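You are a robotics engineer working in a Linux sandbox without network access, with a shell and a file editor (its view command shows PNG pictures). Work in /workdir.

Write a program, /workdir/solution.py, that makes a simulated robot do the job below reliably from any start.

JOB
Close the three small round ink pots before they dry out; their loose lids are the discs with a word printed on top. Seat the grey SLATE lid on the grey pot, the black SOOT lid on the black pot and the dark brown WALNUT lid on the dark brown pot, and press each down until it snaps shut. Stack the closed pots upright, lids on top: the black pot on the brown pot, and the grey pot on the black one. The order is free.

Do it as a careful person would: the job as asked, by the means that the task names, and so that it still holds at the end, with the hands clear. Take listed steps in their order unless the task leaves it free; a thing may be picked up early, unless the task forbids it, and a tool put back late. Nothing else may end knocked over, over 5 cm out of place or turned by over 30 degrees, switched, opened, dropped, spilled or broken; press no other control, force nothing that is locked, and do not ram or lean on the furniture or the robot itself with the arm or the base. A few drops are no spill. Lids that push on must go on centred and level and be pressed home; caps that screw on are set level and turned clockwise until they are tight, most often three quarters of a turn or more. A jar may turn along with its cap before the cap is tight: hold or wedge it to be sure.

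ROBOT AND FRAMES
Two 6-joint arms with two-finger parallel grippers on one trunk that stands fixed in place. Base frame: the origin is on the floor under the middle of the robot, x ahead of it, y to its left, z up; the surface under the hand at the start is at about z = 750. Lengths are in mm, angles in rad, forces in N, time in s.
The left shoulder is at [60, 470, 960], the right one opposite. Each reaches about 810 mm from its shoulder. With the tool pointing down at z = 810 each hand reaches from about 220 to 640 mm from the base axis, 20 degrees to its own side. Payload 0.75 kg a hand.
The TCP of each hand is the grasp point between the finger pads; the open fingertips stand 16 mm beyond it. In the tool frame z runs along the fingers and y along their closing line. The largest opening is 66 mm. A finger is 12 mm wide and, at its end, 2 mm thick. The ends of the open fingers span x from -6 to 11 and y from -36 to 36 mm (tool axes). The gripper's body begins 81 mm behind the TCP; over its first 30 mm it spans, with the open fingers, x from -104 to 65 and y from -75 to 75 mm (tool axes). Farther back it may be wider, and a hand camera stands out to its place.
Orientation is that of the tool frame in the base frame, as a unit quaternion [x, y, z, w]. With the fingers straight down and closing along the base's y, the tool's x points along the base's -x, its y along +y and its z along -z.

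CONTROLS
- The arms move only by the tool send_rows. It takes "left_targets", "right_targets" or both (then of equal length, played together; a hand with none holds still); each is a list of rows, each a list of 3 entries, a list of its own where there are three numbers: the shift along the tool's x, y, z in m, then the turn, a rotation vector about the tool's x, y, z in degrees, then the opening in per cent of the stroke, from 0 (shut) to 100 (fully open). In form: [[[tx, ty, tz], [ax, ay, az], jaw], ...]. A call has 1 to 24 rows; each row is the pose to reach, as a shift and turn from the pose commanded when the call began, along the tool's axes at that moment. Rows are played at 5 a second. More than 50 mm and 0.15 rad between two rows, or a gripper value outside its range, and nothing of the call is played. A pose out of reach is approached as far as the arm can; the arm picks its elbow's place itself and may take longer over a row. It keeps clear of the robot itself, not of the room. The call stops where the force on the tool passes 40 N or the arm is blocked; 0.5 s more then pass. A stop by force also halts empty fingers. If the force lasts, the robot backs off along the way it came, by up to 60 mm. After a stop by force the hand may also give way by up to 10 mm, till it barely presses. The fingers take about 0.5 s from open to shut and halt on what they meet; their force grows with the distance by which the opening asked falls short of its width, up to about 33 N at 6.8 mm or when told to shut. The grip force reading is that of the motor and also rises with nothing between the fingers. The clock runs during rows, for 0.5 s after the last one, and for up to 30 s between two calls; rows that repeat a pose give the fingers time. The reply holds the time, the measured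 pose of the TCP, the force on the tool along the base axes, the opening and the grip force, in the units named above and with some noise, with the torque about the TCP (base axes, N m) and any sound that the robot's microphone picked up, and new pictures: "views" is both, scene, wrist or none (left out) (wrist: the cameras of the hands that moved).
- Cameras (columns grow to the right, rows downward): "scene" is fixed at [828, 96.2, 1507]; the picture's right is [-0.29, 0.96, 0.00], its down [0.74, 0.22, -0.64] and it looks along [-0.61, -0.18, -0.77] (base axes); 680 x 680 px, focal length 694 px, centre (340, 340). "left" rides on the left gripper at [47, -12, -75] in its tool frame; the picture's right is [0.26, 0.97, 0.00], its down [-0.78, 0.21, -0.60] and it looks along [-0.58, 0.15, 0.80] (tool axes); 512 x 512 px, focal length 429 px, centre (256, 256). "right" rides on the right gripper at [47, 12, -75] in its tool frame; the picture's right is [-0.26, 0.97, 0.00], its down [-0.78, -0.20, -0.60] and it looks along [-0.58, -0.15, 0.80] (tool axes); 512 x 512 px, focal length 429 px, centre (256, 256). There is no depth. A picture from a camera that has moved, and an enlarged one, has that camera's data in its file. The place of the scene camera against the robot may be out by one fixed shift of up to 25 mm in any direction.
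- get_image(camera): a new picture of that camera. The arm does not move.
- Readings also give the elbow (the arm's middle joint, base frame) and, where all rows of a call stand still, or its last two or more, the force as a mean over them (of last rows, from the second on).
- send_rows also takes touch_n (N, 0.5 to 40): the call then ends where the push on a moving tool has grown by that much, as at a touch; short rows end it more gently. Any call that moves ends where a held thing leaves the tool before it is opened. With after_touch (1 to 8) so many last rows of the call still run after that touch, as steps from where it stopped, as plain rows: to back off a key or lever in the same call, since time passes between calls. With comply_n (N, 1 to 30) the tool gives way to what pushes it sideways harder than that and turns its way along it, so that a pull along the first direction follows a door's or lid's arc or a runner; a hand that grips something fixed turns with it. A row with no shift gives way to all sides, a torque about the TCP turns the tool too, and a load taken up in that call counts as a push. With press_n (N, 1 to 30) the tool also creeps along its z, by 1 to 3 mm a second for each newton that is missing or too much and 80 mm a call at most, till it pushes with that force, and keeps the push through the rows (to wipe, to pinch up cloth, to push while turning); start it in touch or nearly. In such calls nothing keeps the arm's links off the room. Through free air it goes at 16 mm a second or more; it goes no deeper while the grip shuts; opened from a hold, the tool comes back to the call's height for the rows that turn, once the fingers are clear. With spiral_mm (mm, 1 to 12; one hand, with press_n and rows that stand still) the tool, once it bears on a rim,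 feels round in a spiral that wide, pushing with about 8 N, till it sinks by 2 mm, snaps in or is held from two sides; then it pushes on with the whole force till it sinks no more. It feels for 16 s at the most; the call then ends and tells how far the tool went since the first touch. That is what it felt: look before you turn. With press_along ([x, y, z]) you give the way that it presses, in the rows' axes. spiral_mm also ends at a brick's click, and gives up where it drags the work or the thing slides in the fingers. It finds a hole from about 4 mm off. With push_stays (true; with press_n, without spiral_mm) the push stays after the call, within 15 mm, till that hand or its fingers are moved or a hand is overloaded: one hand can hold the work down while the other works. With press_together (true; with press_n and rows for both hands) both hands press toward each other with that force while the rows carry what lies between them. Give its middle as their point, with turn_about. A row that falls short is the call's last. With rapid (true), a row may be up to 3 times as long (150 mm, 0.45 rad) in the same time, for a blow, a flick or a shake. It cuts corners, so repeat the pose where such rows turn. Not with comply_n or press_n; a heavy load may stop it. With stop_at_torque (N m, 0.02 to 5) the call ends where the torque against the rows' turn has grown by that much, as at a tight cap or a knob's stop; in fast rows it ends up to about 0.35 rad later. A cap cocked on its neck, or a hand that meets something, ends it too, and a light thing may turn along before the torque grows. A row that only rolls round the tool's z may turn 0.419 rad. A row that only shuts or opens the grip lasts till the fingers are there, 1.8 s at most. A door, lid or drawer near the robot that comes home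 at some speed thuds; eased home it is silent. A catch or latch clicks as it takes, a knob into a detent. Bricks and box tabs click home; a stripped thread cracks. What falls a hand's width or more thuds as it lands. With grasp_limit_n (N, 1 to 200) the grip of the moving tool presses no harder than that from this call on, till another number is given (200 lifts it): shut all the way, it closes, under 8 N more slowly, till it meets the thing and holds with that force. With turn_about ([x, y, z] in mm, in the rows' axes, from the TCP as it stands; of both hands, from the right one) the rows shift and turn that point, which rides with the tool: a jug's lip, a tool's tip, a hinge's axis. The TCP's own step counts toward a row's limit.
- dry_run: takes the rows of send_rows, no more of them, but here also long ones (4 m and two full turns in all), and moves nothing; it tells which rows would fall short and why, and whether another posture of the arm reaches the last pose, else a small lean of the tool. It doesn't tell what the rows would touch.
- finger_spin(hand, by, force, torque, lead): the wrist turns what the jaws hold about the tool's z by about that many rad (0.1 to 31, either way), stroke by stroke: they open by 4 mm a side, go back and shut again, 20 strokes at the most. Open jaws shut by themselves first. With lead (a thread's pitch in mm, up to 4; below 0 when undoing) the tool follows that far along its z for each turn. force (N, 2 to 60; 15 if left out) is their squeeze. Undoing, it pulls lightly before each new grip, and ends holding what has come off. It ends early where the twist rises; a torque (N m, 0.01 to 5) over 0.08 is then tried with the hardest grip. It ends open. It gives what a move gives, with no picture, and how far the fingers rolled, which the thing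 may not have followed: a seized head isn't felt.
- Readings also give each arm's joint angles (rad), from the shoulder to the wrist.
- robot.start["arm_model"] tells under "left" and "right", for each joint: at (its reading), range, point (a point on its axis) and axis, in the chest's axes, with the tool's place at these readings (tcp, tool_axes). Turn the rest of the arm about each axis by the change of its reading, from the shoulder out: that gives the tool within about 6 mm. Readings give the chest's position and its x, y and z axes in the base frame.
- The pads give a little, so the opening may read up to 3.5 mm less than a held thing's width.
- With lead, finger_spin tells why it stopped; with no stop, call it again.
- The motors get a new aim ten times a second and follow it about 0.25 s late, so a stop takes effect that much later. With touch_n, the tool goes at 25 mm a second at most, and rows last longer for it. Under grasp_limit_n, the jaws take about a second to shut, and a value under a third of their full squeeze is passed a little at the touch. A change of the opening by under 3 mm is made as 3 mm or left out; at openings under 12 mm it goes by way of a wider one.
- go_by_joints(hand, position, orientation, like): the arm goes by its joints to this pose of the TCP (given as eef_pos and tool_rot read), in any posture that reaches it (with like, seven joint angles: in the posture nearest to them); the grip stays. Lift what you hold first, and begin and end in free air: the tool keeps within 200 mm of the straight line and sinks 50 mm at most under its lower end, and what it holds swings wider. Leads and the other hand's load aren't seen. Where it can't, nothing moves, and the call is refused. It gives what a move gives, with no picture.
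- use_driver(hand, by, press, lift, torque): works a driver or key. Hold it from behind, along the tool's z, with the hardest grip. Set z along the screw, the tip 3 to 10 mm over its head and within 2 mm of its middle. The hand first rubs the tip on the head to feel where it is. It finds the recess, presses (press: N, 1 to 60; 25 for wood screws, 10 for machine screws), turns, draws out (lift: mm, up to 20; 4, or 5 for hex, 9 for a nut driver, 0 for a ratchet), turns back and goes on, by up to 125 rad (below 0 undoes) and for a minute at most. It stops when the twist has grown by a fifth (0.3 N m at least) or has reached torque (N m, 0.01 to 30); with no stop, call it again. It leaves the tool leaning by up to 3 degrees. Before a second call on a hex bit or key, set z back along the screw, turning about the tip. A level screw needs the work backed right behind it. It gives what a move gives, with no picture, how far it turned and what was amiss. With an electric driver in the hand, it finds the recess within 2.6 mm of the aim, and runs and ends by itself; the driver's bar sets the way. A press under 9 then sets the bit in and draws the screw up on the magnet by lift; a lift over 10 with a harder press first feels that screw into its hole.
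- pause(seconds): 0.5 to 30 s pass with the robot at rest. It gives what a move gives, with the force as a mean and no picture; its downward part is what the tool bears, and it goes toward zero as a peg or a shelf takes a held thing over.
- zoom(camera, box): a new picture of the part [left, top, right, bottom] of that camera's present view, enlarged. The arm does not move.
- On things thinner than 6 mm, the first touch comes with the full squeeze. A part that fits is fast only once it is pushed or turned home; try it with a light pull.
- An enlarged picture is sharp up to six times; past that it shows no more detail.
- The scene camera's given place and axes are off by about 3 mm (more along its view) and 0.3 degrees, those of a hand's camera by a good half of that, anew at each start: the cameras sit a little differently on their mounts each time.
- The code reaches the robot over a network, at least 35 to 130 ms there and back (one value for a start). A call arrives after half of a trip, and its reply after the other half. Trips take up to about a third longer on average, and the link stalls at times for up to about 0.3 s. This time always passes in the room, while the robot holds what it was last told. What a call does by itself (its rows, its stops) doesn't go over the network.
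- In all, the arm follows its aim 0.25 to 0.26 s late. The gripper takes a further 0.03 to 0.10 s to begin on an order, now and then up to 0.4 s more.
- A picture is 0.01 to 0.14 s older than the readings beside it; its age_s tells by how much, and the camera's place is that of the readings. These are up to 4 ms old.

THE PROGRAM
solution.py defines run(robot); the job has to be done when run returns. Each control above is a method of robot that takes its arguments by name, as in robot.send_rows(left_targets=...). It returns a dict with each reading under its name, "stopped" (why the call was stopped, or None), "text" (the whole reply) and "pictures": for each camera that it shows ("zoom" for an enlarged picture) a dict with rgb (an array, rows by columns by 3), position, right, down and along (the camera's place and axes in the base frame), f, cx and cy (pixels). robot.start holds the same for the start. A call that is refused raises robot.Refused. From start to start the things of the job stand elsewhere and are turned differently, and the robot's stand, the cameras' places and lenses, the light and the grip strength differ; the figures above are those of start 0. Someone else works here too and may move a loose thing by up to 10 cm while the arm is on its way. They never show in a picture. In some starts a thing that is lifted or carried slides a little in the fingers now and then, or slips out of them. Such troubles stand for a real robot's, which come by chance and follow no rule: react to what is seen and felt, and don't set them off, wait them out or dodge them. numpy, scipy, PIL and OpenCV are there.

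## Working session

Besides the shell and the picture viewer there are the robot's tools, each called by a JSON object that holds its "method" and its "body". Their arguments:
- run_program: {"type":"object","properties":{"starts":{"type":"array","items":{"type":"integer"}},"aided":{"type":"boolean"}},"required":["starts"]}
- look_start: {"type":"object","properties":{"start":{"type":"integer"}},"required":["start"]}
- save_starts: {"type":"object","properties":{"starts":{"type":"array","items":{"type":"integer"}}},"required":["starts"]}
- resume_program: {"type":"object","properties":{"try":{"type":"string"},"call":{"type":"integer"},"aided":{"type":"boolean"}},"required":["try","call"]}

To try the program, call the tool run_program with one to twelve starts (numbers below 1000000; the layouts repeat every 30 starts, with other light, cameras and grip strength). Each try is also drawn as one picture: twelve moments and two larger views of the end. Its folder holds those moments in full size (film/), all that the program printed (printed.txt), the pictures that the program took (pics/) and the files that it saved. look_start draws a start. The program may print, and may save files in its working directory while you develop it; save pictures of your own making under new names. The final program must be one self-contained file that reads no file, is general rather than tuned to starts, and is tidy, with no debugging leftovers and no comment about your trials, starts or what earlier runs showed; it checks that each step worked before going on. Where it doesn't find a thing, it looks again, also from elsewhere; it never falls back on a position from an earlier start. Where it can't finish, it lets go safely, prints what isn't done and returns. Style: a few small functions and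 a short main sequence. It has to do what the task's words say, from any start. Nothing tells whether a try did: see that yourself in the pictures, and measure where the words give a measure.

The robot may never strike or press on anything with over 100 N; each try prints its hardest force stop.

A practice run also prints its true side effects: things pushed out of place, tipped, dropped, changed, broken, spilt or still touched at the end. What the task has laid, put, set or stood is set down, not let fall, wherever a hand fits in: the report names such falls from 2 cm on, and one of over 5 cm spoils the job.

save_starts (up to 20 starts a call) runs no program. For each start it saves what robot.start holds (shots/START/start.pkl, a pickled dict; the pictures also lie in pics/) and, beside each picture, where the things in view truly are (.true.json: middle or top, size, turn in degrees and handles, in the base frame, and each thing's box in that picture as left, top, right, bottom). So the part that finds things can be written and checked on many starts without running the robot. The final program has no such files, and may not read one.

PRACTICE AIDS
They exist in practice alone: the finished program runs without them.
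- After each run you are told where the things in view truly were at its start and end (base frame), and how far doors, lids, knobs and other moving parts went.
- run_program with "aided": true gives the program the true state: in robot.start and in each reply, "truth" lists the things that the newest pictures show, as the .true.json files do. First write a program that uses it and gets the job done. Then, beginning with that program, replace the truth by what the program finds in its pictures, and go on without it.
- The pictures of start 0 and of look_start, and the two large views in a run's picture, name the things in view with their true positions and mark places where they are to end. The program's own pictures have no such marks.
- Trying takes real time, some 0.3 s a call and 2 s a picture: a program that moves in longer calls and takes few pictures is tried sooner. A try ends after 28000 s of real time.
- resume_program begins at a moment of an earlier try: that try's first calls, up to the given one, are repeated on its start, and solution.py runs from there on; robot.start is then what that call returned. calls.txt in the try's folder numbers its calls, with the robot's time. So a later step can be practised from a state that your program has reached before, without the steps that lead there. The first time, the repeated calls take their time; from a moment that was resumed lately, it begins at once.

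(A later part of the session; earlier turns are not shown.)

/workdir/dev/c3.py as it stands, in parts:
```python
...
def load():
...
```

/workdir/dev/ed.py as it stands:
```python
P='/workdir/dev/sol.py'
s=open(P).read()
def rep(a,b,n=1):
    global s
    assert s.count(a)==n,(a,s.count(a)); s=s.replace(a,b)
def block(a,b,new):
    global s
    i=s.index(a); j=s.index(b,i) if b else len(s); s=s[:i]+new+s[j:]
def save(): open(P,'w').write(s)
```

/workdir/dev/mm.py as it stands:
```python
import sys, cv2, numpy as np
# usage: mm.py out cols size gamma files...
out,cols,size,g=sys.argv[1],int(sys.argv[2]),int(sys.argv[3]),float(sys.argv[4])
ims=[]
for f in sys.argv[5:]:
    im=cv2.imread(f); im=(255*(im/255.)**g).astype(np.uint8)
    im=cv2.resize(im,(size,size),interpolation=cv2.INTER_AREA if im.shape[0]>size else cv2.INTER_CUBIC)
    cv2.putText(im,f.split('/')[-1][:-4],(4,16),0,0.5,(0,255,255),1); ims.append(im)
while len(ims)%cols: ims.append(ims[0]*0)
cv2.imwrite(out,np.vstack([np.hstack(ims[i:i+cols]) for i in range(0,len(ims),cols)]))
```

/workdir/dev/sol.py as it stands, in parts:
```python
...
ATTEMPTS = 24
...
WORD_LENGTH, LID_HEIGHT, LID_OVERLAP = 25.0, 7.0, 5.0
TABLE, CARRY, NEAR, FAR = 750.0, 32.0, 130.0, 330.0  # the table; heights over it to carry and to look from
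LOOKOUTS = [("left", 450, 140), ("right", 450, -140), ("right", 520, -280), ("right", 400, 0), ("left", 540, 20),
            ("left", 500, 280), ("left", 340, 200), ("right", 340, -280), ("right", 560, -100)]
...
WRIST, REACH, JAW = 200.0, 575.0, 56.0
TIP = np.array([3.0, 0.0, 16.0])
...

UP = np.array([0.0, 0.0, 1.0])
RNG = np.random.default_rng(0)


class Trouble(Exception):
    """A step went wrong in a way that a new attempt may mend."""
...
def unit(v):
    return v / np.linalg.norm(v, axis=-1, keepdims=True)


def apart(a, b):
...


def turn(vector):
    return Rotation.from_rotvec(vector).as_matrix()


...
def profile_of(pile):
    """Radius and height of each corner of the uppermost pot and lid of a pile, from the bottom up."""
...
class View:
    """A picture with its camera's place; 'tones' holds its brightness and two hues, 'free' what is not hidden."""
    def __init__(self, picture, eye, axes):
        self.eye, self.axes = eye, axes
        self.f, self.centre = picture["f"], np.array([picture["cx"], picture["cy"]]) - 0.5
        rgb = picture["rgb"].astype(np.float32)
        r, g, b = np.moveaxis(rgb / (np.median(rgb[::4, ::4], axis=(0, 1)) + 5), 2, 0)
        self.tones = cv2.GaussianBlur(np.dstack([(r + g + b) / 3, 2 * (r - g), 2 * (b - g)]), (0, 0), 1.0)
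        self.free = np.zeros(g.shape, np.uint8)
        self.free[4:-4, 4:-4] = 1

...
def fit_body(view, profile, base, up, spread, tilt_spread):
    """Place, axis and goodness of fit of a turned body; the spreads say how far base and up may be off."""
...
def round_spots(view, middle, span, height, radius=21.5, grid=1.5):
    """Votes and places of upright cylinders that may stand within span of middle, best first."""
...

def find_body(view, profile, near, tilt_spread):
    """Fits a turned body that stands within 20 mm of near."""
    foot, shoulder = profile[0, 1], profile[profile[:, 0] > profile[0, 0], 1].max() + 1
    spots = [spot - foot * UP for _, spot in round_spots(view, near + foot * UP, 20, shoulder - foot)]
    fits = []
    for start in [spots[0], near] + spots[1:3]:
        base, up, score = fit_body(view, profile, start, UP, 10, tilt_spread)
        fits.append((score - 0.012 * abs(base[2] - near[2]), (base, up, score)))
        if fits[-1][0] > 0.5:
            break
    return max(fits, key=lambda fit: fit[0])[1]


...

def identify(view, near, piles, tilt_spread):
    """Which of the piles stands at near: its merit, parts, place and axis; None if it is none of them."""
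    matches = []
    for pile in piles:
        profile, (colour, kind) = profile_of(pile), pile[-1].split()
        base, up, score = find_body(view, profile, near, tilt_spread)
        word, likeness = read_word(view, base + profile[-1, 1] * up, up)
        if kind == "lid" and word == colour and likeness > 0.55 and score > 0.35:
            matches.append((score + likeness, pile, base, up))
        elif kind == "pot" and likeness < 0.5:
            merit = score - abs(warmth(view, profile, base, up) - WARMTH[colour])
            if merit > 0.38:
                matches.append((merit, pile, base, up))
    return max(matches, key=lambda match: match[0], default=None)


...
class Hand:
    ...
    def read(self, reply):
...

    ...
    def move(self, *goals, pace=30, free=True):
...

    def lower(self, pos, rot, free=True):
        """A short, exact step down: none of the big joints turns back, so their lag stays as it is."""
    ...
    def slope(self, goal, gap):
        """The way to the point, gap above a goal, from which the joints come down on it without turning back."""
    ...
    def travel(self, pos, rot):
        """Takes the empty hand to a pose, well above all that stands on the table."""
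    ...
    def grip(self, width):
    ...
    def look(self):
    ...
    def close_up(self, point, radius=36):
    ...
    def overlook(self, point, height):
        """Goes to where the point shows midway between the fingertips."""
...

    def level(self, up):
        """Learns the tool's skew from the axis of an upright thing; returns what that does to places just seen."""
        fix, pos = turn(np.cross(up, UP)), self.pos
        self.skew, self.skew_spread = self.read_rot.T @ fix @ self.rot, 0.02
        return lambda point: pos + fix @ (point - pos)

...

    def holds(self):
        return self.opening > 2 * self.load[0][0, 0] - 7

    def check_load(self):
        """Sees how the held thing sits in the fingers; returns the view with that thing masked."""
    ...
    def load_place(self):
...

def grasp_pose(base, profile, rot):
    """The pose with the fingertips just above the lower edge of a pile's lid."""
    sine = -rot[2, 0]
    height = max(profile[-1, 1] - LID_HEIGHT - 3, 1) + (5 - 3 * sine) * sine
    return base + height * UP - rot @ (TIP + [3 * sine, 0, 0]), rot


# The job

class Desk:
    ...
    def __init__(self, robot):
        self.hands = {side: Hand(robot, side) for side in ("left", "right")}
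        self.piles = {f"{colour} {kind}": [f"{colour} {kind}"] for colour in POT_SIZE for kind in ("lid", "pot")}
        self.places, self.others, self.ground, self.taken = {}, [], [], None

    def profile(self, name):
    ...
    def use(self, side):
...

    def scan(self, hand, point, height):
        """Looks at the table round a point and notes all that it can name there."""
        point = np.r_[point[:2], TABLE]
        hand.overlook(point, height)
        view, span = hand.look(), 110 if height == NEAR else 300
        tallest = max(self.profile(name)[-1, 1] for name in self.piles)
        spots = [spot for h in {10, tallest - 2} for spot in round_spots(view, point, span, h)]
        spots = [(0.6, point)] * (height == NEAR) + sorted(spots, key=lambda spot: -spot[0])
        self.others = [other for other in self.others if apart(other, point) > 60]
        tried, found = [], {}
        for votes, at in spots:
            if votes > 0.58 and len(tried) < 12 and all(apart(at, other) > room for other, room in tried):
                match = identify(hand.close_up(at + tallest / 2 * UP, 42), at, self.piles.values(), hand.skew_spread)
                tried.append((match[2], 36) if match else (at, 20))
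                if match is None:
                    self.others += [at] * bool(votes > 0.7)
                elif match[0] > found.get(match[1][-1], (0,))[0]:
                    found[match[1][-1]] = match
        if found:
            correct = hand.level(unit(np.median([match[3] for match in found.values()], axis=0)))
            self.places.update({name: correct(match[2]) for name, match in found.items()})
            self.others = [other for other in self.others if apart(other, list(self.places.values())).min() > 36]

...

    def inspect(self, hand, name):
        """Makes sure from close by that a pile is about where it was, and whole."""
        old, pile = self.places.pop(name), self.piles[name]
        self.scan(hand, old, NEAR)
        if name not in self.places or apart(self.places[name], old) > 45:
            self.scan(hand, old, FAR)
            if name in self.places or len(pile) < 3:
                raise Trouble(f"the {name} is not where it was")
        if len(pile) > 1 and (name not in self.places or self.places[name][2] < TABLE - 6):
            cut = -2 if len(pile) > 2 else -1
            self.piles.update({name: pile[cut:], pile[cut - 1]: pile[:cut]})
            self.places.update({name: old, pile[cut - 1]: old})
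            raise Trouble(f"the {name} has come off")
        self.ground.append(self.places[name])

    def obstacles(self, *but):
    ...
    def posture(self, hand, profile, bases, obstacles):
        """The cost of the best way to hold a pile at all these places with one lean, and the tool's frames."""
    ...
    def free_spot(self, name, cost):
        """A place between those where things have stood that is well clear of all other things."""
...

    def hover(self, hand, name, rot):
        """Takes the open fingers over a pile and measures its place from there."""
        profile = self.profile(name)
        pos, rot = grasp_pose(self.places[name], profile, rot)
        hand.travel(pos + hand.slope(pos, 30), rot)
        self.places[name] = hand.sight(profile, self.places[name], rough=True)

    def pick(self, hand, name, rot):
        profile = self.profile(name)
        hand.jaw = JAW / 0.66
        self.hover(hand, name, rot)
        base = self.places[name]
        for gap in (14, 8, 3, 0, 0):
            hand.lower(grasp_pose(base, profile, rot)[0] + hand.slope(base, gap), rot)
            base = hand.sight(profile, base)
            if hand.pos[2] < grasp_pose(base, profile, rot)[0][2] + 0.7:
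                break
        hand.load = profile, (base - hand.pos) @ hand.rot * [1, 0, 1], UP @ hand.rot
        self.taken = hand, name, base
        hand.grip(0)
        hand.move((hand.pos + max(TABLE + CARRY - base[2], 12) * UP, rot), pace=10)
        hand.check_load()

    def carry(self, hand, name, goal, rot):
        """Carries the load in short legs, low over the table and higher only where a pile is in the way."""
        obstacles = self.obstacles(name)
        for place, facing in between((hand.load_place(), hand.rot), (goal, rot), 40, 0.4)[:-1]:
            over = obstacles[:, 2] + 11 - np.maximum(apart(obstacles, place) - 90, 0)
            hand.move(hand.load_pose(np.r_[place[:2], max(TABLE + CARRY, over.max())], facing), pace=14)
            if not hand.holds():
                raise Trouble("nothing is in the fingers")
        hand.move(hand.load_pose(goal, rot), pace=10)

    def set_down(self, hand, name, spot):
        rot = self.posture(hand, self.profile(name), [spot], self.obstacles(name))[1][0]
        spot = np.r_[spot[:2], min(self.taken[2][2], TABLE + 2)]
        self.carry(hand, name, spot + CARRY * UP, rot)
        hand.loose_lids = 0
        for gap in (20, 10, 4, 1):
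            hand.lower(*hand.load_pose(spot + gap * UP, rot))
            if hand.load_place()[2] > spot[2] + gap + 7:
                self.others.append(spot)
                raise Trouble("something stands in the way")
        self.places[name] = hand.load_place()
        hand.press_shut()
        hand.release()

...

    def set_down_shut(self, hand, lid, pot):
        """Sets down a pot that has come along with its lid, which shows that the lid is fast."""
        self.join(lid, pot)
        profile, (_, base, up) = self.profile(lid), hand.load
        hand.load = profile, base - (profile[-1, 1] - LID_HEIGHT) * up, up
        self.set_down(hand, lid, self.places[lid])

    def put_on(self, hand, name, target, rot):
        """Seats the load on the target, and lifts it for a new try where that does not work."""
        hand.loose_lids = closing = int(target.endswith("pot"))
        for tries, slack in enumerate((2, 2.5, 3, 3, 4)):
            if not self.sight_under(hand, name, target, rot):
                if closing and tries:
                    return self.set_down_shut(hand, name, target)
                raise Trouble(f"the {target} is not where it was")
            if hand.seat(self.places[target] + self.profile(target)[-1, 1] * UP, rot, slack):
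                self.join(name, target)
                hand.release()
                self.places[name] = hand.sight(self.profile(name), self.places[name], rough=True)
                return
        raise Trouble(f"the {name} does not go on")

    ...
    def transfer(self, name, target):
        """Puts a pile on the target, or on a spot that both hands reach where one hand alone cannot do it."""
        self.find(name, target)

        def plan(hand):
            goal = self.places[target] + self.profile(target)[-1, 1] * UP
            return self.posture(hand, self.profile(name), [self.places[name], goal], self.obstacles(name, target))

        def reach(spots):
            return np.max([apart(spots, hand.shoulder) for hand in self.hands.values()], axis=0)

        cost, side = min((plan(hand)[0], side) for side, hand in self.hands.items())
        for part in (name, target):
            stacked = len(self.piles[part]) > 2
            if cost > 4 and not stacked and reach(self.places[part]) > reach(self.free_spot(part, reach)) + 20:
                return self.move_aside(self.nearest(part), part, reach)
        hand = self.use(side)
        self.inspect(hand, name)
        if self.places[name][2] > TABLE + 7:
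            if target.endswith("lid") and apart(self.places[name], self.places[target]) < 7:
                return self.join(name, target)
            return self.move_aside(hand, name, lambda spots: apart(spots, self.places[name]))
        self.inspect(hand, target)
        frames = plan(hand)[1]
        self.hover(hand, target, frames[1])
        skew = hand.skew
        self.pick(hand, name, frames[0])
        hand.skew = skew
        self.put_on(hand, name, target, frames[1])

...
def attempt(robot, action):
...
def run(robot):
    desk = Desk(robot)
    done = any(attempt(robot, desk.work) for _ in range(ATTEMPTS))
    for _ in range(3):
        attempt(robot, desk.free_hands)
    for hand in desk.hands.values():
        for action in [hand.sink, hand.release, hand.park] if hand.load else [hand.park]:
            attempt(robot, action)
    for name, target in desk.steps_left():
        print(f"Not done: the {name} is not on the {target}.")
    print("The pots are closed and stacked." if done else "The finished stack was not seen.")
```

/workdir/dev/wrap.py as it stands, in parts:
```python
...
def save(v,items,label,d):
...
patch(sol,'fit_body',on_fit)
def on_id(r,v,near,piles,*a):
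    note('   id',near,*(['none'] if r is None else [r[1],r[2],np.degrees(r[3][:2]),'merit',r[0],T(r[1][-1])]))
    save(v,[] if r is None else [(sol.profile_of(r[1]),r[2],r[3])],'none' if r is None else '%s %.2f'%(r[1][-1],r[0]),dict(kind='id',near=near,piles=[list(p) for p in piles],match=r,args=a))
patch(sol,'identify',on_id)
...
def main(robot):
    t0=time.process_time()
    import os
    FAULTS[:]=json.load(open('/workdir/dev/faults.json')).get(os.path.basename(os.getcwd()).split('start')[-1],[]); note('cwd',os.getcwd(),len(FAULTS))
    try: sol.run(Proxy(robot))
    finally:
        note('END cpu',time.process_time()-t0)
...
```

{"method": "run_program", "body": {"starts": [15,16,17,28], "aided": true}}

```text
start 15: the program ran to its end; ended at 466 s after 347 calls; force stops 0; side effects: none; picture: runs/027_start15/film.png
truly, at the start (base frame, mm): walnut ink pot middle [407.0, 209.0, 758.0], turned -37.0 degrees; soot ink pot middle [485.0, -59.0, 759.0], turned 55.0 degrees; slate ink pot middle [489.0, -287.0, 757.0], turned 48.0 degrees; walnut ink pot lid middle [360.0, 90.0, 753.0], turned -90.0 degrees; soot ink pot lid middle [360.0, -50.0, 753.0], turned -90.0 degrees; washi tape roll middle [410.0, -310.0, 757.0], turned -90.0 degrees; slate ink pot lid middle [360.0, -190.0, 753.0], turned -90.0 degrees; journal card middle [635.0, 29.0, 766.0], turned 114.0 degrees; red album page middle [644.0, 13.0, 766.0], turned to 180.5 degrees (shut 0.0, open 180.0); album tie middle [643.0, 131.0, 752.0]; album cover middle [642.0, 13.0, 756.0], turned to 180.5 degrees (shut 0.0, open 180.0); chipboard card middle [595.0, 245.0, 750.0], turned -87.0 degrees; album tie middle [662.0, 123.0, 752.0]; album tie middle [659.0, -257.0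, 753.0]; album tie middle [678.0, -280.0, 753.0]; chipboard card middle [690.0, 250.0, 750.0], turned -94.0 degrees
truly, at the end (base frame, mm): walnut ink pot middle [406.0, 211.0, 758.0], turned -37.0 degrees; soot ink pot middle [407.0, 210.0, 777.0], turned 58.0 degrees; slate ink pot middle [406.0, 211.0, 795.0], turned 109.0 degrees; walnut ink pot lid middle [406.0, 211.0, 764.0], turned -75.0 degrees; soot ink pot lid middle [407.0, 210.0, 784.0], turned -96.0 degrees; washi tape roll middle [410.0, -310.0, 757.0], turned -90.0 degrees; slate ink pot lid middle [406.0, 211.0, 800.0], turned -50.0 degrees; rubber stamp middle [575.0, -575.0, 764.0], turned -84.0 degrees; chipboard card middle [595.0, 245.0, 750.0], turned -87.0 degrees; rubber stamp middle [635.0, -572.0, 764.0], turned -95.0 degrees
truly, parts that move: red album page turns from 0 (shut) to 180 (open) degrees: 180.5 at the start, 180.5 to 180.5 on the way, 180.5 at the end; album cover turns from 0 (shut) to 180 (open) degrees: 180.5 at the start, 180.5 to 180.5 on the way, 180.5 at the end; striped album page turns from 0 (shut) to 180 (open) degrees: -0 at the start, -0 to -0 on the way, -0 at the end; olive album page turns from 0 (shut) to 180 (open) degrees: -0 at the start, -0 to -0 on the way, -0 at the end; brown album page turns from 0 (shut) to 180 (open) degrees: -0 at the start, -0 to -0 on the way, -0 at the end
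Trouble: it is not where it was
Trouble: the soot pot is not where it was
Trouble: nothing is in the fingers
Trouble: nothing is in the fingers
The pots are closed and stacked.

start 16: the program ran to its end; ended at 903 s after 643 calls; force stops 0; side effects: ink pot was pushed out of place; picture: runs/027_start16/film.png
truly, at the start (base frame, mm): walnut ink pot middle [480.0, 120.0, 758.0], turned 141.0 degrees; soot ink pot middle [440.0, -92.0, 759.0], turned 63.0 degrees; slate ink pot middle [434.0, -213.0, 757.0], turned -46.0 degrees; walnut ink pot lid middle [360.0, 40.0, 753.0], turned -90.0 degrees; soot ink pot lid middle [360.0, -100.0, 753.0], turned -90.0 degrees; slate ink pot lid middle [360.0, -240.0, 753.0], turned -90.0 degrees; chipboard card middle [595.0, 195.0, 750.0], turned -87.0 degrees; washi tape roll middle [410.0, -360.0, 757.0], turned -90.0 degrees; album tie middle [643.0, 81.0, 752.0]; journal card middle [635.0, -21.0, 766.0], turned 114.0 degrees; red album page middle [644.0, -37.0, 766.0], turned to 180.5 degrees (shut 0.0, open 180.0); album cover middle [642.0, -37.0, 756.0], turned to 180.5 degrees (shut 0.0, open 180.0); album tie middle [662.0, 73.0, 752.0]; chipboard tag middle [585.0, 330.0, 750.0], turned -2.0 degrees; chipboard card middle [690.0, 200.0, 750.0], turned -94.0 degrees
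truly, at the end (base frame, mm): walnut ink pot middle [500.0, 131.0, 758.0], turned -172.0 degrees; soot ink pot middle [501.0, 130.0, 777.0], turned 95.0 degrees; slate ink pot middle [512.0, 145.0, 795.0], turned -7.0 degrees; walnut ink pot lid middle [500.0, 131.0, 764.0], turned -92.0 degrees; soot ink pot lid middle [501.0, 130.0, 784.0], turned -65.0 degrees; washi tape roll middle [410.0, -360.0, 757.0], turned -90.0 degrees; torn blotted tag middle [578.0, 465.0, 750.0], turned -76.0 degrees; chipboard tag middle [585.0, 330.0, 750.0], turned -2.0 degrees; slate ink pot lid middle [512.0, 145.0, 800.0], turned -57.0 degrees; rubber stamp middle [575.0, -625.0, 764.0], turned -84.0 degrees; chipboard card middle [595.0, 195.0, 750.0], turned -87.0 degrees; rubber stamp middle [635.0, -622.0, 764.0], turned -95.0 degrees; album tie middle [659.0, -307.0, 753.0]
truly, parts that move: red album page turns from 0 (shut) to 180 (open) degrees: 180.5 at the start, 180.5 to 180.5 on the way, 180.5 at the end; album cover turns from 0 (shut) to 180 (open) degrees: 180.5 at the start, 180.5 to 180.5 on the way, 180.5 at the end; striped album page turns from 0 (shut) to 180 (open) degrees: -0 at the start, -0 to -0 on the way, -0 at the end; olive album page turns from 0 (shut) to 180 (open) degrees: -0 at the start, -0 to -0 on the way, -0 at the end; brown album page turns from 0 (shut) to 180 (open) degrees: -0 at the start, -0 to -0 on the way, -0 at the end
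Trouble: nothing is in the fingers
Trouble: nothing is in the fingers
Trouble: the slate lid is not where it was
Trouble: the slate lid is nowhere to be seen
Trouble: the slate lid is not where it was
Trouble: the slate lid is not where it was
Trouble: the slate lid is not where it was
Trouble: the slate lid is not where it was
Trouble: the slate lid is not where it was
Trouble: the slate lid is nowhere to be seen
Trouble: the slate lid is not where it was
Trouble: the slate lid is not where it was
Trouble: the slate lid is not where it was
Trouble: the slate lid is not where it was
Trouble: the slate lid is not where it was
Trouble: the slate lid is not where it was
Trouble: the slate lid is nowhere to be seen
Not done: the slate lid is not on the soot lid.
The finished stack was not seen.

start 17: the program ran to its end; ended at 532 s after 360 calls; force stops 0; side effects: none; picture: runs/027_start17/film.png
truly, at the start (base frame, mm): walnut ink pot middle [315.0, 150.0, 758.0], turned -169.0 degrees; soot ink pot middle [421.0, -24.0, 759.0], turned -178.0 degrees; slate ink pot middle [461.0, -261.0, 757.0], turned -130.0 degrees; walnut ink pot lid middle [310.0, 90.0, 753.0], turned -90.0 degrees; soot ink pot lid middle [310.0, -50.0, 753.0], turned -90.0 degrees; washi tape roll middle [360.0, -310.0, 757.0], turned -90.0 degrees; slate ink pot lid middle [310.0, -190.0, 753.0], turned -90.0 degrees; album tie middle [609.0, -257.0, 753.0]; journal card middle [585.0, 30.0, 766.0], turned 114.0 degrees; red album page middle [594.0, 13.0, 766.0], turned to 180.5 degrees (shut 0.0, open 180.0); album tie middle [593.0, 131.0, 752.0]; chipboard card middle [545.0, 245.0, 750.0], turned -87.0 degrees; album tie middle [628.0, -280.0, 753.0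]; album cover middle [592.0, 13.0, 756.0], turned to 180.5 degrees (shut 0.0, open 180.0); album tie middle [612.0, 124.0, 752.0]; striped album page middle [660.0, -133.0, 782.0], turned to -0.0 degrees (shut 0.0, open 180.0)
truly, at the end (base frame, mm): walnut ink pot middle [407.0, 165.0, 758.0], turned -168.0 degrees; soot ink pot middle [406.0, 163.0, 777.0], turned -165.0 degrees; slate ink pot middle [407.0, 163.0, 795.0], turned -71.0 degrees; walnut ink pot lid middle [407.0, 165.0, 764.0], turned -76.0 degrees; soot ink pot lid middle [406.0, 163.0, 784.0], turned -86.0 degrees; washi tape roll middle [360.0, -310.0, 757.0], turned -90.0 degrees; colored pencil middle [335.0, 634.0, 753.0], turned -117.0 degrees; chipboard tag middle [535.0, 380.0, 750.0], turned -2.0 degrees; slate ink pot lid middle [407.0, 163.0, 800.0], turned -53.0 degrees; torn blotted tag middle [528.0, 515.0, 750.0], turned -76.0 degrees; rubber stamp middle [525.0, -575.0, 764.0], turned -84.0 degrees; colored pencil middle [348.0, 701.0, 753.0], turned -103.0 degrees; chipboard card middle [545.0, 245.0, 750.0], turned -87.0 degrees; rubber stamp middle [585.0, -572.0, 764.0], turned -95.0 degrees; colored pencil middle [355.0, 745.0, 753.0], turned -97.0 degrees; chipboard tag middle [645.0, 380.0, 750.0], turned 3.0 degrees
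truly, parts that move: red album page turns from 0 (shut) to 180 (open) degrees: 180.5 at the start, 180.5 to 180.5 on the way, 180.5 at the end; album cover turns from 0 (shut) to 180 (open) degrees: 180.5 at the start, 180.5 to 180.5 on the way, 180.5 at the end; striped album page turns from 0 (shut) to 180 (open) degrees: -0 at the start, -0 to -0 on the way, -0 at the end; hole punch lever turns from 0 (shut) to 22 (open) degrees: -0 at the start, -0 to -0 on the way, -0 at the end; olive album page turns from 0 (shut) to 180 (open) degrees: -0 at the start, -0 to -0 on the way, -0 at the end; brown album page turns from 0 (shut) to 180 (open) degrees: -0 at the start, -0 to -0 on the way, -0 at the end
Trouble: it is not where it was
Trouble: the walnut pot is not where it was
Trouble: nothing is in the fingers
Trouble: nothing is in the fingers
The pots are closed and stacked.

start 28: the program ran to its end; ended at 2228 s after 1210 calls; force stops 0; side effects: none; picture: runs/027_start28/film.png
truly, at the start (base frame, mm): walnut ink pot middle [509.0, -18.0, 758.0], turned -78.0 degrees; soot ink pot middle [503.0, -85.0, 759.0], turned 30.0 degrees; slate ink pot middle [483.0, -201.0, 757.0], turned 174.0 degrees; walnut ink pot lid middle [410.0, 90.0, 753.0], turned -90.0 degrees; soot ink pot lid middle [410.0, -50.0, 753.0], turned -90.0 degrees; slate ink pot lid middle [410.0, -190.0, 753.0], turned -90.0 degrees; washi tape roll middle [460.0, -310.0, 757.0], turned -90.0 degrees; chipboard card middle [645.0, 245.0, 750.0], turned -87.0 degrees; album tie middle [693.0, 131.0, 752.0]; journal card middle [685.0, 29.0, 766.0], turned 114.0 degrees; red album page middle [694.0, 13.0, 766.0], turned to 180.5 degrees (shut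 0.0, open 180.0); album tie middle [712.0, 123.0, 752.0]; album cover middle [692.0, 13.0, 756.0], turned to 180.5 degrees (shut 0.0, open 180.0); chipboard tag middle [635.0, 380.0, 750.0], turned -2.0 degrees; album tie middle [709.0, -257.0, 753.0]; chipboard card middle [740.0, 250.0, 750.0], turned -94.0 degrees
truly, at the end (base frame, mm): walnut ink pot middle [510.0, -20.0, 758.0], turned -77.0 degrees; soot ink pot middle [503.0, -85.0, 759.0], turned 31.0 degrees; slate ink pot middle [483.0, -201.0, 757.0], turned 174.0 degrees; walnut ink pot lid middle [510.0, -20.0, 764.0], turned -102.0 degrees; soot ink pot lid middle [503.0, -85.0, 766.0], turned -99.0 degrees; washi tape roll middle [460.0, -310.0, 757.0], turned -90.0 degrees; slate ink pot lid middle [498.0, -199.0, 762.0], turned -101.0 degrees; chipboard tag middle [635.0, 380.0, 750.0], turned -2.0 degrees; torn blotted tag middle [628.0, 515.0, 750.0], turned -76.0 degrees; rubber stamp middle [625.0, -575.0, 764.0], turned -84.0 degrees
truly, parts that move: red album page turns from 0 (shut) to 180 (open) degrees: 180.5 at the start, 180.5 to 180.5 on the way, 180.5 at the end; album cover turns from 0 (shut) to 180 (open) degrees: 180.5 at the start, 180.5 to 180.5 on the way, 180.5 at the end; striped album page turns from 0 (shut) to 180 (open) degrees: -0 at the start, -0 to -0 on the way, -0 at the end; olive album page turns from 0 (shut) to 180 (open) degrees: -0 at the start, -0 to -0 on the way, -0 at the end; brown album page turns from 0 (shut) to 180 (open) degrees: -0 at the start, -0 to -0 on the way, -0 at the end
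Trouble: nothing is in the fingers
Trouble: the slate lid is not where it was
Trouble: the slate lid is nowhere to be seen
Trouble: the slate lid is nowhere to be seen
Trouble: the slate lid is nowhere to be seen
Trouble: the slate lid is nowhere to be seen
Trouble: the slate lid is nowhere to be seen
Trouble: the slate lid is nowhere to be seen
Trouble: the slate lid is nowhere to be seen
Trouble: the slate lid is nowhere to be seen
Trouble: the slate lid is nowhere to be seen
Trouble: the slate lid is nowhere to be seen
Trouble: the slate lid is nowhere to be seen
Trouble: the slate lid is nowhere to be seen
Trouble: the slate lid is nowhere to be seen
Trouble: the slate lid is nowhere to be seen
Trouble: the slate lid is nowhere to be seen
Trouble: the slate lid is nowhere to be seen
Trouble: the slate lid is nowhere to be seen
Trouble: the slate lid is nowhere to be seen
Trouble: the slate lid is nowhere to be seen
Trouble: the slate lid is nowhere to be seen
Not done: the slate lid is not on the slate pot.
Not done: the soot lid is not on the walnut lid.
Not done: the slate lid is not on the soot lid.
The finished stack was not seen.
```

```bash
cd /workdir; python3 dev/su.py 027; python3 dev/st.py 027; head -1 runs/027_start15/log.txt
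```

```text
== 027_start15 465.8 #345 END cpu 113.22 snaps [1, 1] maxF 35 | The pots are closed and stacked.
     52.5 #41 FAULT deaf
     56.2 #42 TEXT ['heard: xxxx'] None
     66.8 #50 SET_DOWN_SHUT left walnut lid walnut pot
    113.5 #75 MOVED soot ink pot [485.0, -59.0, 759.0] [431.0, -94.0, 759.0]
    113.5 #76 TROUBLE in sight : it is not where it was
    127.7 #94 TROUBLE in inspect : the soot pot is not where it was
    175.9 #116 FAULT slip
    179.9 #117 TROUBLE in carry : nothing is in the fingers
    311.4 #224 FAULT slip
    315.5 #225 TROUBLE in carry : nothing is in the fingers
== 027_start16 903.1 #641 END cpu 262.10 snaps [1, 1] maxF 29 | The finished stack was not seen.
     48.9 #33 FAULT slip
     53.9 #34 TROUBLE in check_load : nothing is in the fingers
    286.5 #203 FAULT deaf
    290.2 #204 TEXT ['heard: xxxx'] None
    301.8 #212 SET_DOWN_SHUT right slate lid slate pot
    486.2 #349 FAULT slip
    491.6 #350 TROUBLE in check_load : nothing is in the fingers
    502.4 #360 TROUBLE in inspect : the slate lid is not where it was
    572.0 #410 TROUBLE in find : the slate lid is nowhere to be seen
    604.3 #426 TROUBLE in inspect : the slate lid is not where it was
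    620.8 #438 TROUBLE in inspect : the slate lid is not where it was
    637.2 #450 TROUBLE in inspect : the slate lid is not where it was
    653.2 #462 TROUBLE in inspect : the slate lid is not where it was
    663.0 #469 TROUBLE in inspect : the slate lid is not where it was
== 027_start17 531.6 #358 END cpu 178.13 snaps [1, 1, 1] maxF 34 | The pots are closed and stacked.
    137.0 #55 MOVED walnut ink pot [315.0, 150.0, 758.0] [407.0, 165.0, 758.0]
    137.0 #56 TROUBLE in sight : it is not where it was
    153.4 #69 TROUBLE in inspect : the walnut pot is not where it was
    188.5 #89 FAULT slip
    192.9 #90 TROUBLE in check_load : nothing is in the fingers
    482.5 #316 FAULT slip
    486.9 #317 TROUBLE in carry : nothing is in the fingers
== 027_start28 2227.8 #1209 END cpu 1296.28 snaps [1] maxF 31 | The finished stack was not seen.
     60.6 #43 FAULT deaf
     64.3 #44 TEXT ['heard: xxxx'] None
     74.9 #52 SET_DOWN_SHUT right walnut lid walnut pot
    205.2 #143 FAULT slip
    210.1 #144 TROUBLE in check_load : nothing is in the fingers
    222.0 #156 TROUBLE in inspect : the slate lid is not where it was
    312.3 #208 TROUBLE in find : the slate lid is nowhere to be seen
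    419.2 #259 TROUBLE in find : the slate lid is nowhere to be seen
    524.8 #312 TROUBLE in find : the slate lid is nowhere to be seen
    634.2 #366 TROUBLE in find : the slate lid is nowhere to be seen
    737.0 #419 TROUBLE in find : the slate lid is nowhere to be seen
    828.8 #476 TROUBLE in find : the slate lid is nowhere to be seen
    922.3 #530 TROUBLE in find : the slate lid is nowhere to be seen
   1014.0 #582 TROUBLE in find : the slate lid is nowhere to be seen
start15 .49/.10/.09 n9RRR off1 t5 |  n0  | .45 n5 off0 t1 | .47 n5 off1 t1 |  n0  | .55 n4 off0 t0 | .72 n4 off1 t0
start16 .43 n2 off0 t0 | .50 n7 off0 t1 | .56 n4 off1 t1 | .50/.10/.06 n9RRR off0 t5 | .44 n5 off1 t2 | .62 n1 off19 t0
start17 .40 n5 off0 t1 | .50 n5 off1 t1 | .39 n5 off0 t1 | .47 n4 off0 t0 |  n0  | .57 n4 off1 t1
start28 .58/.17/.18 n9RRR off1 t1 | .49 n5 off2 t1 | .44 n1 off15 t26
   0.0 #0 cwd /workdir/runs/027_start15 3
```

```bash
cd /workdir; grep -n "FAULT slip" runs/027_start16/log.txt; awk '/ #34[6-9] | #35[0-9] | #360 /' runs/027_start16/log.txt | cut -c1-200 | head -30; grep "walnut ink pot\b\|'walnut lid'\] \[" runs/027_start16/log.txt | cut -c1-170 | head -12; awk '/ #14[1-9] | #15[0-6] /' runs/027_start28/log.txt | cut -c1-200 | head -24; ls runs/027_start16 | grep "f35[0-9]" | tr '\n' ' '; ls runs/027_start28 | grep "f1[45][0-9]" | tr '\n' ' '
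```

```text
54:  48.9 #33 FAULT slip
540: 486.2 #349 FAULT slip
 482.5 #346   move left [448.1  74.3 819.3] err [-0.9  1.2 -2.3] q5 1.26 F [-0. -0. -8.] open 40.00 ([445.0, 81.0], [805.0, 812.0], 0) ([501.0, 130.0], [781.0, 788.0], 0)
 484.2 #347   move left [477.2  98.8 819.3] err [-0.3 -3.7  6.7] q5 1.31 F [-18.  16.   1.] open 40.00 ([475.0, 100.0], [814.0, 821.0], 0) ([501.0, 130.0], [781.0, 788.0], 0)
 486.2 #348   move left [506.2 123.3 826.7] err [1.  0.7 0.8] q5 1.34 F [-19.  15.   0.] open 40.00 ([505.0, 129.0], [816.0, 823.0], 0) ([501.0, 130.0], [781.0, 788.0], 0)
 486.2 #349    fit check_load h16 [504.8 126.  806.9] d [-0.1  0.1  0.1] tilt [ 0.2 -0.2] score 0.76
 486.2 #349    load [ 3.  -0.  20.6] [-0.1  0.3] open 40.00
 486.2 #349    fit sight_under h38 [501.9 127.2 750.3] d [0.2 0.1 0. ] tilt [ 0. -0.] score 0.62
 486.2 #349 FAULT slip
 491.6 #350   lower left [505.6 124.2 820.6] err [ 1.   0.7 -0.1] rot [ 0.2  0.1 -0.2] F [-6.  5. -1.] ([512.0, 145.0], [797.0, 804.0], 0) ([501.0, 130.0], [781.0, 788.0], 0)
 491.6 #350 TROUBLE in check_load : nothing is in the fingers
 491.6 #350 FREE_HANDS
 493.8 #351   grip 56.00 55.80 0.10
 495.5 #352   move left [506.2 125.2 855.8] err [-0.3 -0.2 -3.1] q5 1.41 F [-0. -0. -8.] open 55.80
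 495.5 #352 =====TRANSFER slate lid soot lid
 495.5 #352 FIND slate lid soot lid
 495.5 #352  posture left cost 0.00 lean -0.00 swing [0. 0.] rho [561. 559.]
 495.5 #352  posture right cost 51.38 lean 43.54 swing [0. 0.] rho [744. 743.]
 495.5 #352 INSPECT left slate lid
 495.5 #352 SCAN left [504.3 126.9 799.9] 130.00
 497.6 #353   move left [446.4 147.2 896. ] err [1.4 2.5 3.8] q5 1.29 F [ 17. -13.  -0.] open 55.80
 497.6 #355    id [504.3 126.9 750. ] none
 497.6 #356    id [528.3 138.9 750. ] none
 497.6 #356 SCAN left [504.3 126.9 799.9] 330.00
 502.4 #357   move left [ 344.4  118.8 1096. ] err [-0.4 -2.7 -7.9] q5 1.85 F [ -6.  10. -10.] open 55.80
 502.4 #359    id [549.3 147.9 750. ] none
 502.4 #360    id [ 795.3 -114.6  750. ] none
 502.4 #360 TROUBLE in inspect : the slate lid is not where it was
 502.4 #360 FREE_HANDS
 502.4 #360 =====TRANSFER slate lid soot lid
 502.4 #360 FIND slate lid soot lid
 502.4 #360 SCAN left [450. 140. 750.] 330.00
   5.4 #4    id [373.5  44.  750. ] ['walnut lid'] [373.7  44.4 750.5] [-0.9 -0.9] merit 1.46 ([360.0, 40.0], [750.0, 757.0], 0)
  15.2 #8    id [369.2  38.5 750. ] ['walnut lid'] [361.7  37.5 751. ] [ 0.2 -0.6] merit 1.48 ([360.0, 40.0], [750.0, 757.0], 0)
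  59.5 #40    id [511.5 123.6 750. ] ['walnut lid'] [504.  126.9 763. ] [ 0.2 -0.2] merit 1.40 ([501.0, 129.0], [762.0, 769.0], 0)
  71.8 #46    id [504.5 126.5 750. ] ['walnut lid'] [504.2 126.4 763.1] [-0.1 -0.2] merit 1.40 ([501.0, 129.0], [762.0, 769.0], 0)
 106.6 #71    id [415.7  70.5 750. ] ['walnut lid'] [421.9  69.2 753.6] [-1.4  0.9] merit 1.45 ([415.0, 75.0], [750.0, 757.0], 0)
 161.5 #114    id [517.5 128.  750. ] ['walnut pot', 'walnut lid'] [511.9 127.7 756.8] [-0.6  0.8] merit 1.38 ([500.0, 131.0], [761.0, 768.0], 0)
 362.9 #255    id [508.2 132.3 750. ] ['walnut pot', 'walnut lid'] [502.1 129.2 751.1] [ 0.2 -0.5] merit 1.37 ([500.0, 131.0], [761.0, 768.0], 0)
 203.4 #141   move right [ 452.2 -195.1  798.5] err [1.3 0.4 1.8] q5 1.01 F [-14.  -8.   2.] open 40.60 ([450.0, -194.0], [782.0, 790.0], 2) ([483.0, -201.0], [750.0, 764.0], 0)
 205.2 #142   move right [ 490.8 -199.4  798.7] err [-0.2  0.5 -0.9] q5 1.07 F [-16. -10.   2.] open 40.60 ([487.0, -198.0], [779.0, 788.0], 2) ([483.0, -201.0], [750.0, 764.0], 0)
 205.2 #143    fit check_load h7 [ 487.6 -200.3  781.2] d [-0.1  0.  -0. ] tilt [ 0.1 -0.9] score 0.73
 205.2 #143    load [ 3.5 -0.  16.5] [-0.5  0.7] open 40.60
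 205.2 #143    fit sight_under h14 [ 484.  -203.3  750. ] d [ 0.2  0.1 -0.2] tilt [0.  0.1] score 0.44
 205.2 #143 FAULT slip
 210.1 #144   lower right [ 489.3 -200.1  792.5] err [ 1.6 -1.1  0.2] rot [ 0.3 -0.1 -0.2] F [-4. -2. -0.] ([498.0, -199.0], [747.0, 778.0], 26) ([483.0, -201.0], [750.0, 764.0], 0)
 210.1 #144 TROUBLE in check_load : nothing is in the fingers
 210.1 #144 FREE_HANDS
 212.1 #145   grip 56.00 56.00 0.10
 213.7 #146   move right [ 490.8 -201.   827.7] err [-0.8 -0.6 -2.3] q5 1.14 F [-1. -0. -9.] open 56.00
 213.7 #146 =====TRANSFER slate lid slate pot
 213.7 #146 FIND slate lid slate pot
 213.7 #146  posture left cost 483.15 lean 43.54 swing [0. 0.] rho [798. 796.]
 213.7 #146  posture right cost 0.00 lean -0.00 swing [0. 0.] rho [505. 501.]
 213.7 #146 INSPECT right slate lid
 213.7 #146 SCAN right [ 488.  -202.8  776.1] 130.00
 215.7 #147   move right [ 430.3 -217.   896. ] err [-0.3 -0.   1. ] q5 1.19 F [17. 10. -1.] open 56.00
 215.7 #149    id [ 488.  -202.8  750. ] none
 215.7 #150    id [ 461.  -304.8  750. ] none
 215.7 #150 SCAN right [ 488.  -202.8  776.1] 330.00
 222.0 #151   move right [ 332.8 -195.4 1096. ] err [ 1.6 -0.4 -0.2] q5 1.72 F [ 1. -0. -8.] open 56.00
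 222.0 #153    id [ 461.  -319.8  750. ] none
 222.0 #154    id [ 782.  -252.3  750. ] none
f355_id.jpg f356_id.jpg f359_id.jpg f140_check.jpg f143_check.jpg f143_sight.jpg f149_id.jpg f150_id.jpg f153_id.jpg f154_id.jpg f155_id.jpg f156_id.jpg 
```

```bash
cd /workdir; awk '/ #3[1-4] /' runs/027_start16/log.txt | grep -v "  load\|fit " | cut -c1-200; python3 dev/mm.py /tmp/m.png 5 260 1.0 runs/027_start16/f355_id.jpg runs/027_start16/f356_id.jpg runs/027_start16/f359_id.jpg runs/027_start28/f149_id.jpg runs/027_start28/f15[56]_id.jpg
```

```text
  48.9 #32   lower left [484.  113.7 793. ] err [-1.4 -0.3 -1.4] rot [-0.3  0.4  0.1] F [ 3. -4.  5.] ([481.0, 118.0], [775.0, 783.0], 1) ([480.0, 120.0], [750.0, 766.0], 0)
  48.9 #33 FAULT slip
  53.9 #34   lower left [483.2 114.4 788. ] err [ 0.2  0.1 -0.6] rot [-0.1  0.  -0.1] F [ 2. -1.  1.] ([501.0, 129.0], [762.0, 769.0], 0) ([501.0, 129.0], [750.0, 766.0], 0)
  53.9 #34 TROUBLE in check_load : nothing is in the fingers
  53.9 #34 FREE_HANDS
```

View /tmp/m.png

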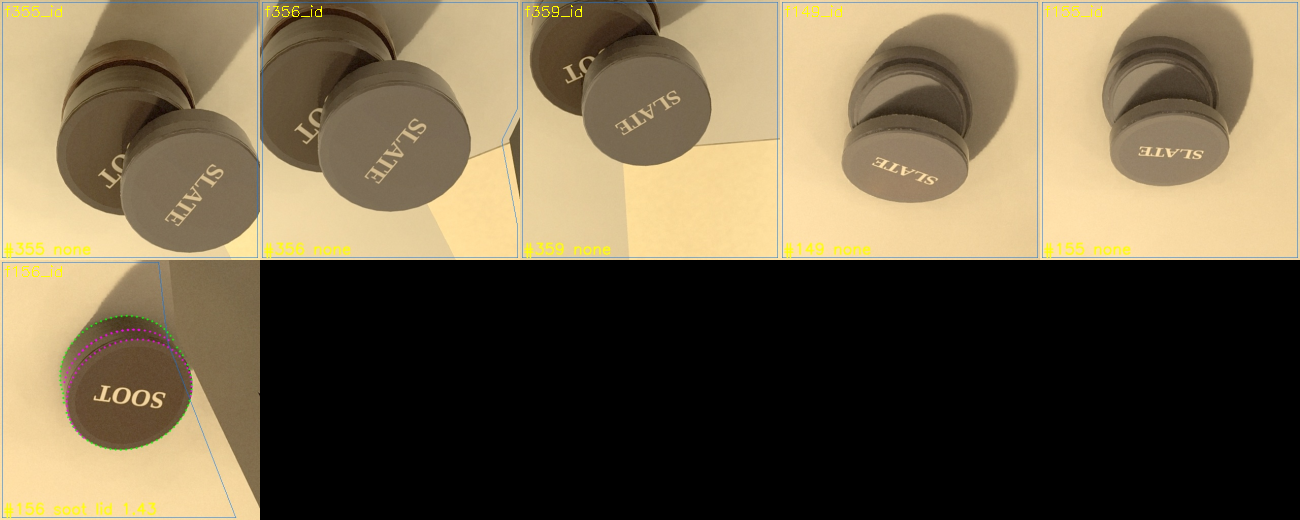

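```bash
cd /workdir; cp dev/sol.py dev/sol_v27.py; python3 - <<'E'
import re,glob,numpy as np
T=[]
for f in glob.glob('runs/02[3457]_*/log.txt'):
    seen=set(); side=None; prev=None
    for l in open(f):
        if ' SCAN ' in l:
            if side and prev: seen.add(side)
            side=l.split()[3]; prev=None
        m=re.search(r"id \[.*?\] \[.*?\] \[.*?\] \[(.*?)\] merit",l)
        if m:
            prev=1; T.append((side in seen,np.hypot(*map(float,m[1].split()))))
T=np.array(T)
for k in (0,1): print(k,(T[:,0]==k).sum(),np.percentile(T[T[:,0]==k,1],[50,90,99,100]))
E
cat > /tmp/e.py <<'E'
import sys; sys.path.insert(0,'/workdir/dev')
from ed import *
rep('''UP = np.array([0.0, 0.0, 1.0])
''','''UP = np.array([0.0, 0.0, 1.0])
FALLEN = [(14, UP), (38, UP)] + [(9, np.array([0.39 * np.cos(a), 0.39 * np.sin(a), 0.92])) for a in range(6)]  # level, axis
''')
rep('''def turn(vector):''','''def along(eye, point, z):
    """Where the ray from the eye through a point has the height z."""
    return eye + (point - eye) * (z - eye[2]) / (point[2] - eye[2])


def turn(vector):''')
rep('def find_body(view, profile, near, tilt_spread):','def find_body(view, profile, near, axis, tilt_spread):')
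rep('fit_body(view, profile, start, UP, 10, tilt_spread)','fit_body(view, profile, start, axis, 10, tilt_spread)')
block('def identify(','        word, likeness =','''def identify(view, spot, piles, rests, tilt_spread):
    """Which pile, resting in one of these ways, shows its top at spot: its merit, parts, place and axis, or None."""
    matches = []
    for pile, (level, axis) in itertools.product(piles, rests):
        profile, (colour, kind) = profile_of(pile), pile[-1].split()
        near = along(view.eye, spot, TABLE + level + profile[-1, 1]) - profile[-1, 1] * axis
        base, up, score = find_body(view, profile, near, axis, tilt_spread)
''')
block('    def level(self','    def holds','''    def level(self, seen, axis=UP):
        """Learns the tool's skew from how a known axis is seen; returns what that does to places just seen."""
        fix, pos = turn(np.cross(seen, axis)), self.pos
        self.skew, self.skew_spread = self.read_rot.T @ fix @ self.rot, 0.02
        return lambda point: pos + fix @ (point - pos)

    def sight(self, profile, base, axis=UP, rough=False):
        """The exact place of a thing that should stand at base."""
        view = self.close_up(base + profile[[0, -1], 1].mean() * UP, 36 + 10 * rough)
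        if rough:
            base, seen, score = find_body(view, profile, base, axis, self.skew_spread)
        else:
            base, seen, score = fit_body(view, profile, base, axis, 3, self.skew_spread)
        if score < 0.36:
            raise Trouble("it is not where it was")
        return self.level(seen, axis)(base)

''')
block('def grasp_pose(','# The job','''def grasp_pose(base, profile, rot, axis=UP):
    """The pose with the fingertips just above the lower edge of a pile's lid."""
    sine, tilt = -rot[2, 0], turn(np.cross(UP, axis))
    height = max(profile[-1, 1] - LID_HEIGHT - 3, 1) + (5 - 3 * sine) * sine + 4 * apart(axis, 0)
    return base + tilt @ (height * UP - rot @ (TIP + [3 * sine, 0, 0])), tilt @ rot


''')
rep('''        self.places, self.others, self.ground, self.taken = {}, [], [], None
''','''        self.places, self.tilted, self.others, self.ground = {}, {}, [], []
        self.taken, self.vain_searches = None, 0
''')
block('    def scan(self','    def inspect(self','''    def recognise(self, hand, spot, found):
        """What stands at a spot; a lid that has gone missing may also lie on or lean against another thing."""
        view = hand.close_up(spot, 44)
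        missing = [pile for name, pile in self.piles.items()
                   if self.taken and name.endswith("lid") and name not in self.places | found]
        return identify(view, spot, self.piles.values(), [(0, UP)], hand.skew_spread) \\
            or identify(view, spot, missing, FALLEN, 0.15)

    def scan(self, hand, point, height):
        """Looks at the table round a point and notes all that it can name there."""
        middle, span = np.r_[point[:2], TABLE], 110 if height == NEAR else 300
        hand.overlook(middle, height)
        view, tallest = hand.look(), max(self.profile(name)[-1, 1] for name in self.piles)
        tops = [(votes, foot + h * UP) for h in {10, tallest - 2} for votes, foot in round_spots(view, middle, span, h)]
        self.others = [other for other in self.others if apart(other, point) > 60]
        tried, found = [], {}
        for votes, top in [(0.6, point)] * (height == NEAR) + sorted(tops, key=lambda top: -top[0]):
            spot = along(view.eye, top, TABLE + 10)
            if votes > 0.58 and len(tried) < 12 and all(apart(spot, other) > room for other, room in tried):
                match = self.recognise(hand, spot, found)
                if match is None:
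                    tried.append((spot, 20))
                    self.others += [spot] * bool(votes > 0.7)
                else:
                    name = match[1][-1]
                    tried.append((along(view.eye, match[2] + self.profile(name)[-1, 1] * UP, TABLE + 10), 36))
                    found[name] = max(match, found.get(name, (0,)), key=lambda match: match[0])
        self.note(hand, found)

    def note(self, hand, found):
        upright = {name: axis for name, (*_, axis) in found.items() if apart(axis, 0) < 0.03 + 2.5 * hand.skew_spread}
        correct = hand.level(unit(np.median(list(upright.values()), axis=0))) if upright else np.copy
        for name, (*_, base, axis) in found.items():
            self.places[name], self.tilted[name] = correct(base), UP if name in upright else axis
            self.others = [other for other in self.others if apart(other, base) > 36]

    def find(self, *names):
        for side, x, y in LOOKOUTS:
            if not all(name in self.places for name in names):
                self.scan(self.use(side), np.array([x, y, TABLE]), FAR)
        for name in names:
            if name not in self.places:
                self.vain_searches += 1
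                raise Trouble(f"the {name} is nowhere to be seen")

''')
rep('        self.scan(hand, old, NEAR)\n','        self.scan(hand, old + self.profile(name)[-1, 1] * UP, NEAR)\n')
block('    def hover(self','    def carry(','''    def hover(self, hand, name, rot):
        """Takes the open fingers over a pile and measures its place from there."""
        profile, axis = self.profile(name), self.axes[name]
        pos, rot = grasp_pose(self.places[name], profile, rot, axis)
        hand.travel(pos + hand.slope(pos, 30), rot)
        self.places[name] = hand.sight(profile, self.places[name], axis, rough=True)

    def pick(self, hand, name, rot):
        hand.jaw = JAW / 0.66
        self.hover(hand, name, rot)
        profile, base, axis = self.profile(name), self.places[name], self.axes[name]
        for gap in (14, 8, 3, 0, 0):
            pos, facing = grasp_pose(base, profile, rot, axis)
            hand.lower(pos + hand.slope(base, gap), facing)
            base = hand.sight(profile, base, axis)
            if hand.pos[2] < grasp_pose(base, profile, rot, axis)[0][2] + 0.7:
                break
        hand.load = profile, (base - hand.pos) @ hand.rot * [1, 0, 1], axis @ hand.rot
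        self.taken = hand, name, base
        hand.grip(0)
        hand.move((hand.pos + max(TABLE + CARRY - base[2], 12) * UP, facing), pace=10)
        hand.check_load()

''')
rep('self.tilted','self.axes',2)
rep('''    def set_down(self, hand, name, spot):
        rot = self.posture(hand, self.profile(name), [spot], self.obstacles(name))[1][0]
''','''    def set_down(self, hand, name, spot, rot=None):
        if rot is None:
            rot = self.posture(hand, self.profile(name), [spot], self.obstacles(name))[1][0]
''')
rep('def set_down_shut(self, hand, lid, pot):','def set_down_shut(self, hand, lid, pot, rot):')
rep('self.set_down(hand, lid, self.places[lid])','self.set_down(hand, lid, self.places[lid], rot)')
rep('self.set_down_shut(hand, name, target)','self.set_down_shut(hand, name, target, rot)')
rep('''            stacked = len(self.piles[part]) > 2
            if cost > 4 and not stacked and reach(self.places[part]) > reach(self.free_spot(part, reach)) + 20:
''','''            movable = "walnut pot" not in self.piles[part]
            if cost > 4 and movable and reach(self.places[part]) > reach(self.free_spot(part, reach)) + 20:
''')
rep('''        if self.places[name][2] > TABLE + 7:
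            if target.endswith("lid") and apart(self.places[name], self.places[target]) < 7:
''','''        if self.places[name][2] > TABLE + 7 or self.axes[name] is not UP:
            if target.endswith("lid") and self.axes[name] is UP and apart(self.places[name], self.places[target]) < 7:
''')
rep('''            self.places[name] = hand.load_place()
            if not hand.holds():
''','''            self.places[name] = np.r_[hand.load_place()[:2], TABLE]
            if not hand.holds():
''')
rep('''    done = any(attempt(robot, desk.work) for _ in range(ATTEMPTS))
''','''    done = any(attempt(robot, desk.work) for _ in range(ATTEMPTS) if desk.vain_searches < 3)
''')
save()
s=open('/workdir/dev/wrap.py').read()
s=s.replace("def on_id(r,v,near,piles,*a):\n","def on_id(r,v,near,piles,*a):\n    if not len(piles): return\n")
open('/workdir/dev/wrap.py','w').write(s)
E
python3 /tmp/e.py; cat > /tmp/t6.py <<'E'
import sys,pickle,cv2,numpy as np,time
sys.path.insert(0,'/workdir/dev'); import sol
np.set_printoptions(precision=2,suppress=True)
for run,calls,pile in (('027_start16',(355,356,359),['slate pot','slate lid']),('027_start28',(149,155),['slate lid'])):
    for d in pickle.load(open('/workdir/runs/%s/data.pkl'%run,'rb')):
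        if d['call'] in calls and d['kind']=='id':
            p=dict(d['pic']); p['rgb']=cv2.imdecode(p['rgb'],1)
            v=sol.View(p,d['eye'],d['axes']); v.free=cv2.imdecode(d['free'],0); t=time.time()
            print(run,d['call'],d['near'],sol.identify(v,d['near']+[0,0,10],[pile],sol.FALLEN,.15),'%.1f'%(time.time()-t))
E
python3 /tmp/t6.py; python3 --version
```

```text
0 94 [2.51591066 4.03254186 5.0743966  5.73149195]
1 658 [0.50990195 1.61245155 2.72571732 4.07185461]
027_start16 355 [504.28 126.9  750.  ] None 3.3
027_start16 356 [528.28 138.9  750.  ] (np.float64(1.4667094560670075), ['slate pot', 'slate lid'], array([513.99, 142.55, 788.09]), array([0.01, 0.01, 1.  ])) 3.6
027_start16 359 [549.28 147.9  750.  ] (np.float64(1.3658343322584778), ['slate pot', 'slate lid'], array([519.33, 142.95, 789.62]), array([-0.01,  0.02,  1.  ])) 2.9
027_start28 149 [ 487.99 -202.77  750.  ] (np.float64(1.475329543316333), ['slate lid'], array([ 497.14, -201.35,  758.6 ]), array([0.44, 0.09, 0.89])) 3.5
027_start28 155 [ 487.99 -207.27  750.  ] (np.float64(1.4596928688508348), ['slate lid'], array([ 493.73, -208.01,  754.14]), array([0.45, 0.1 , 0.88])) 3.2
Python 3.13.15
```

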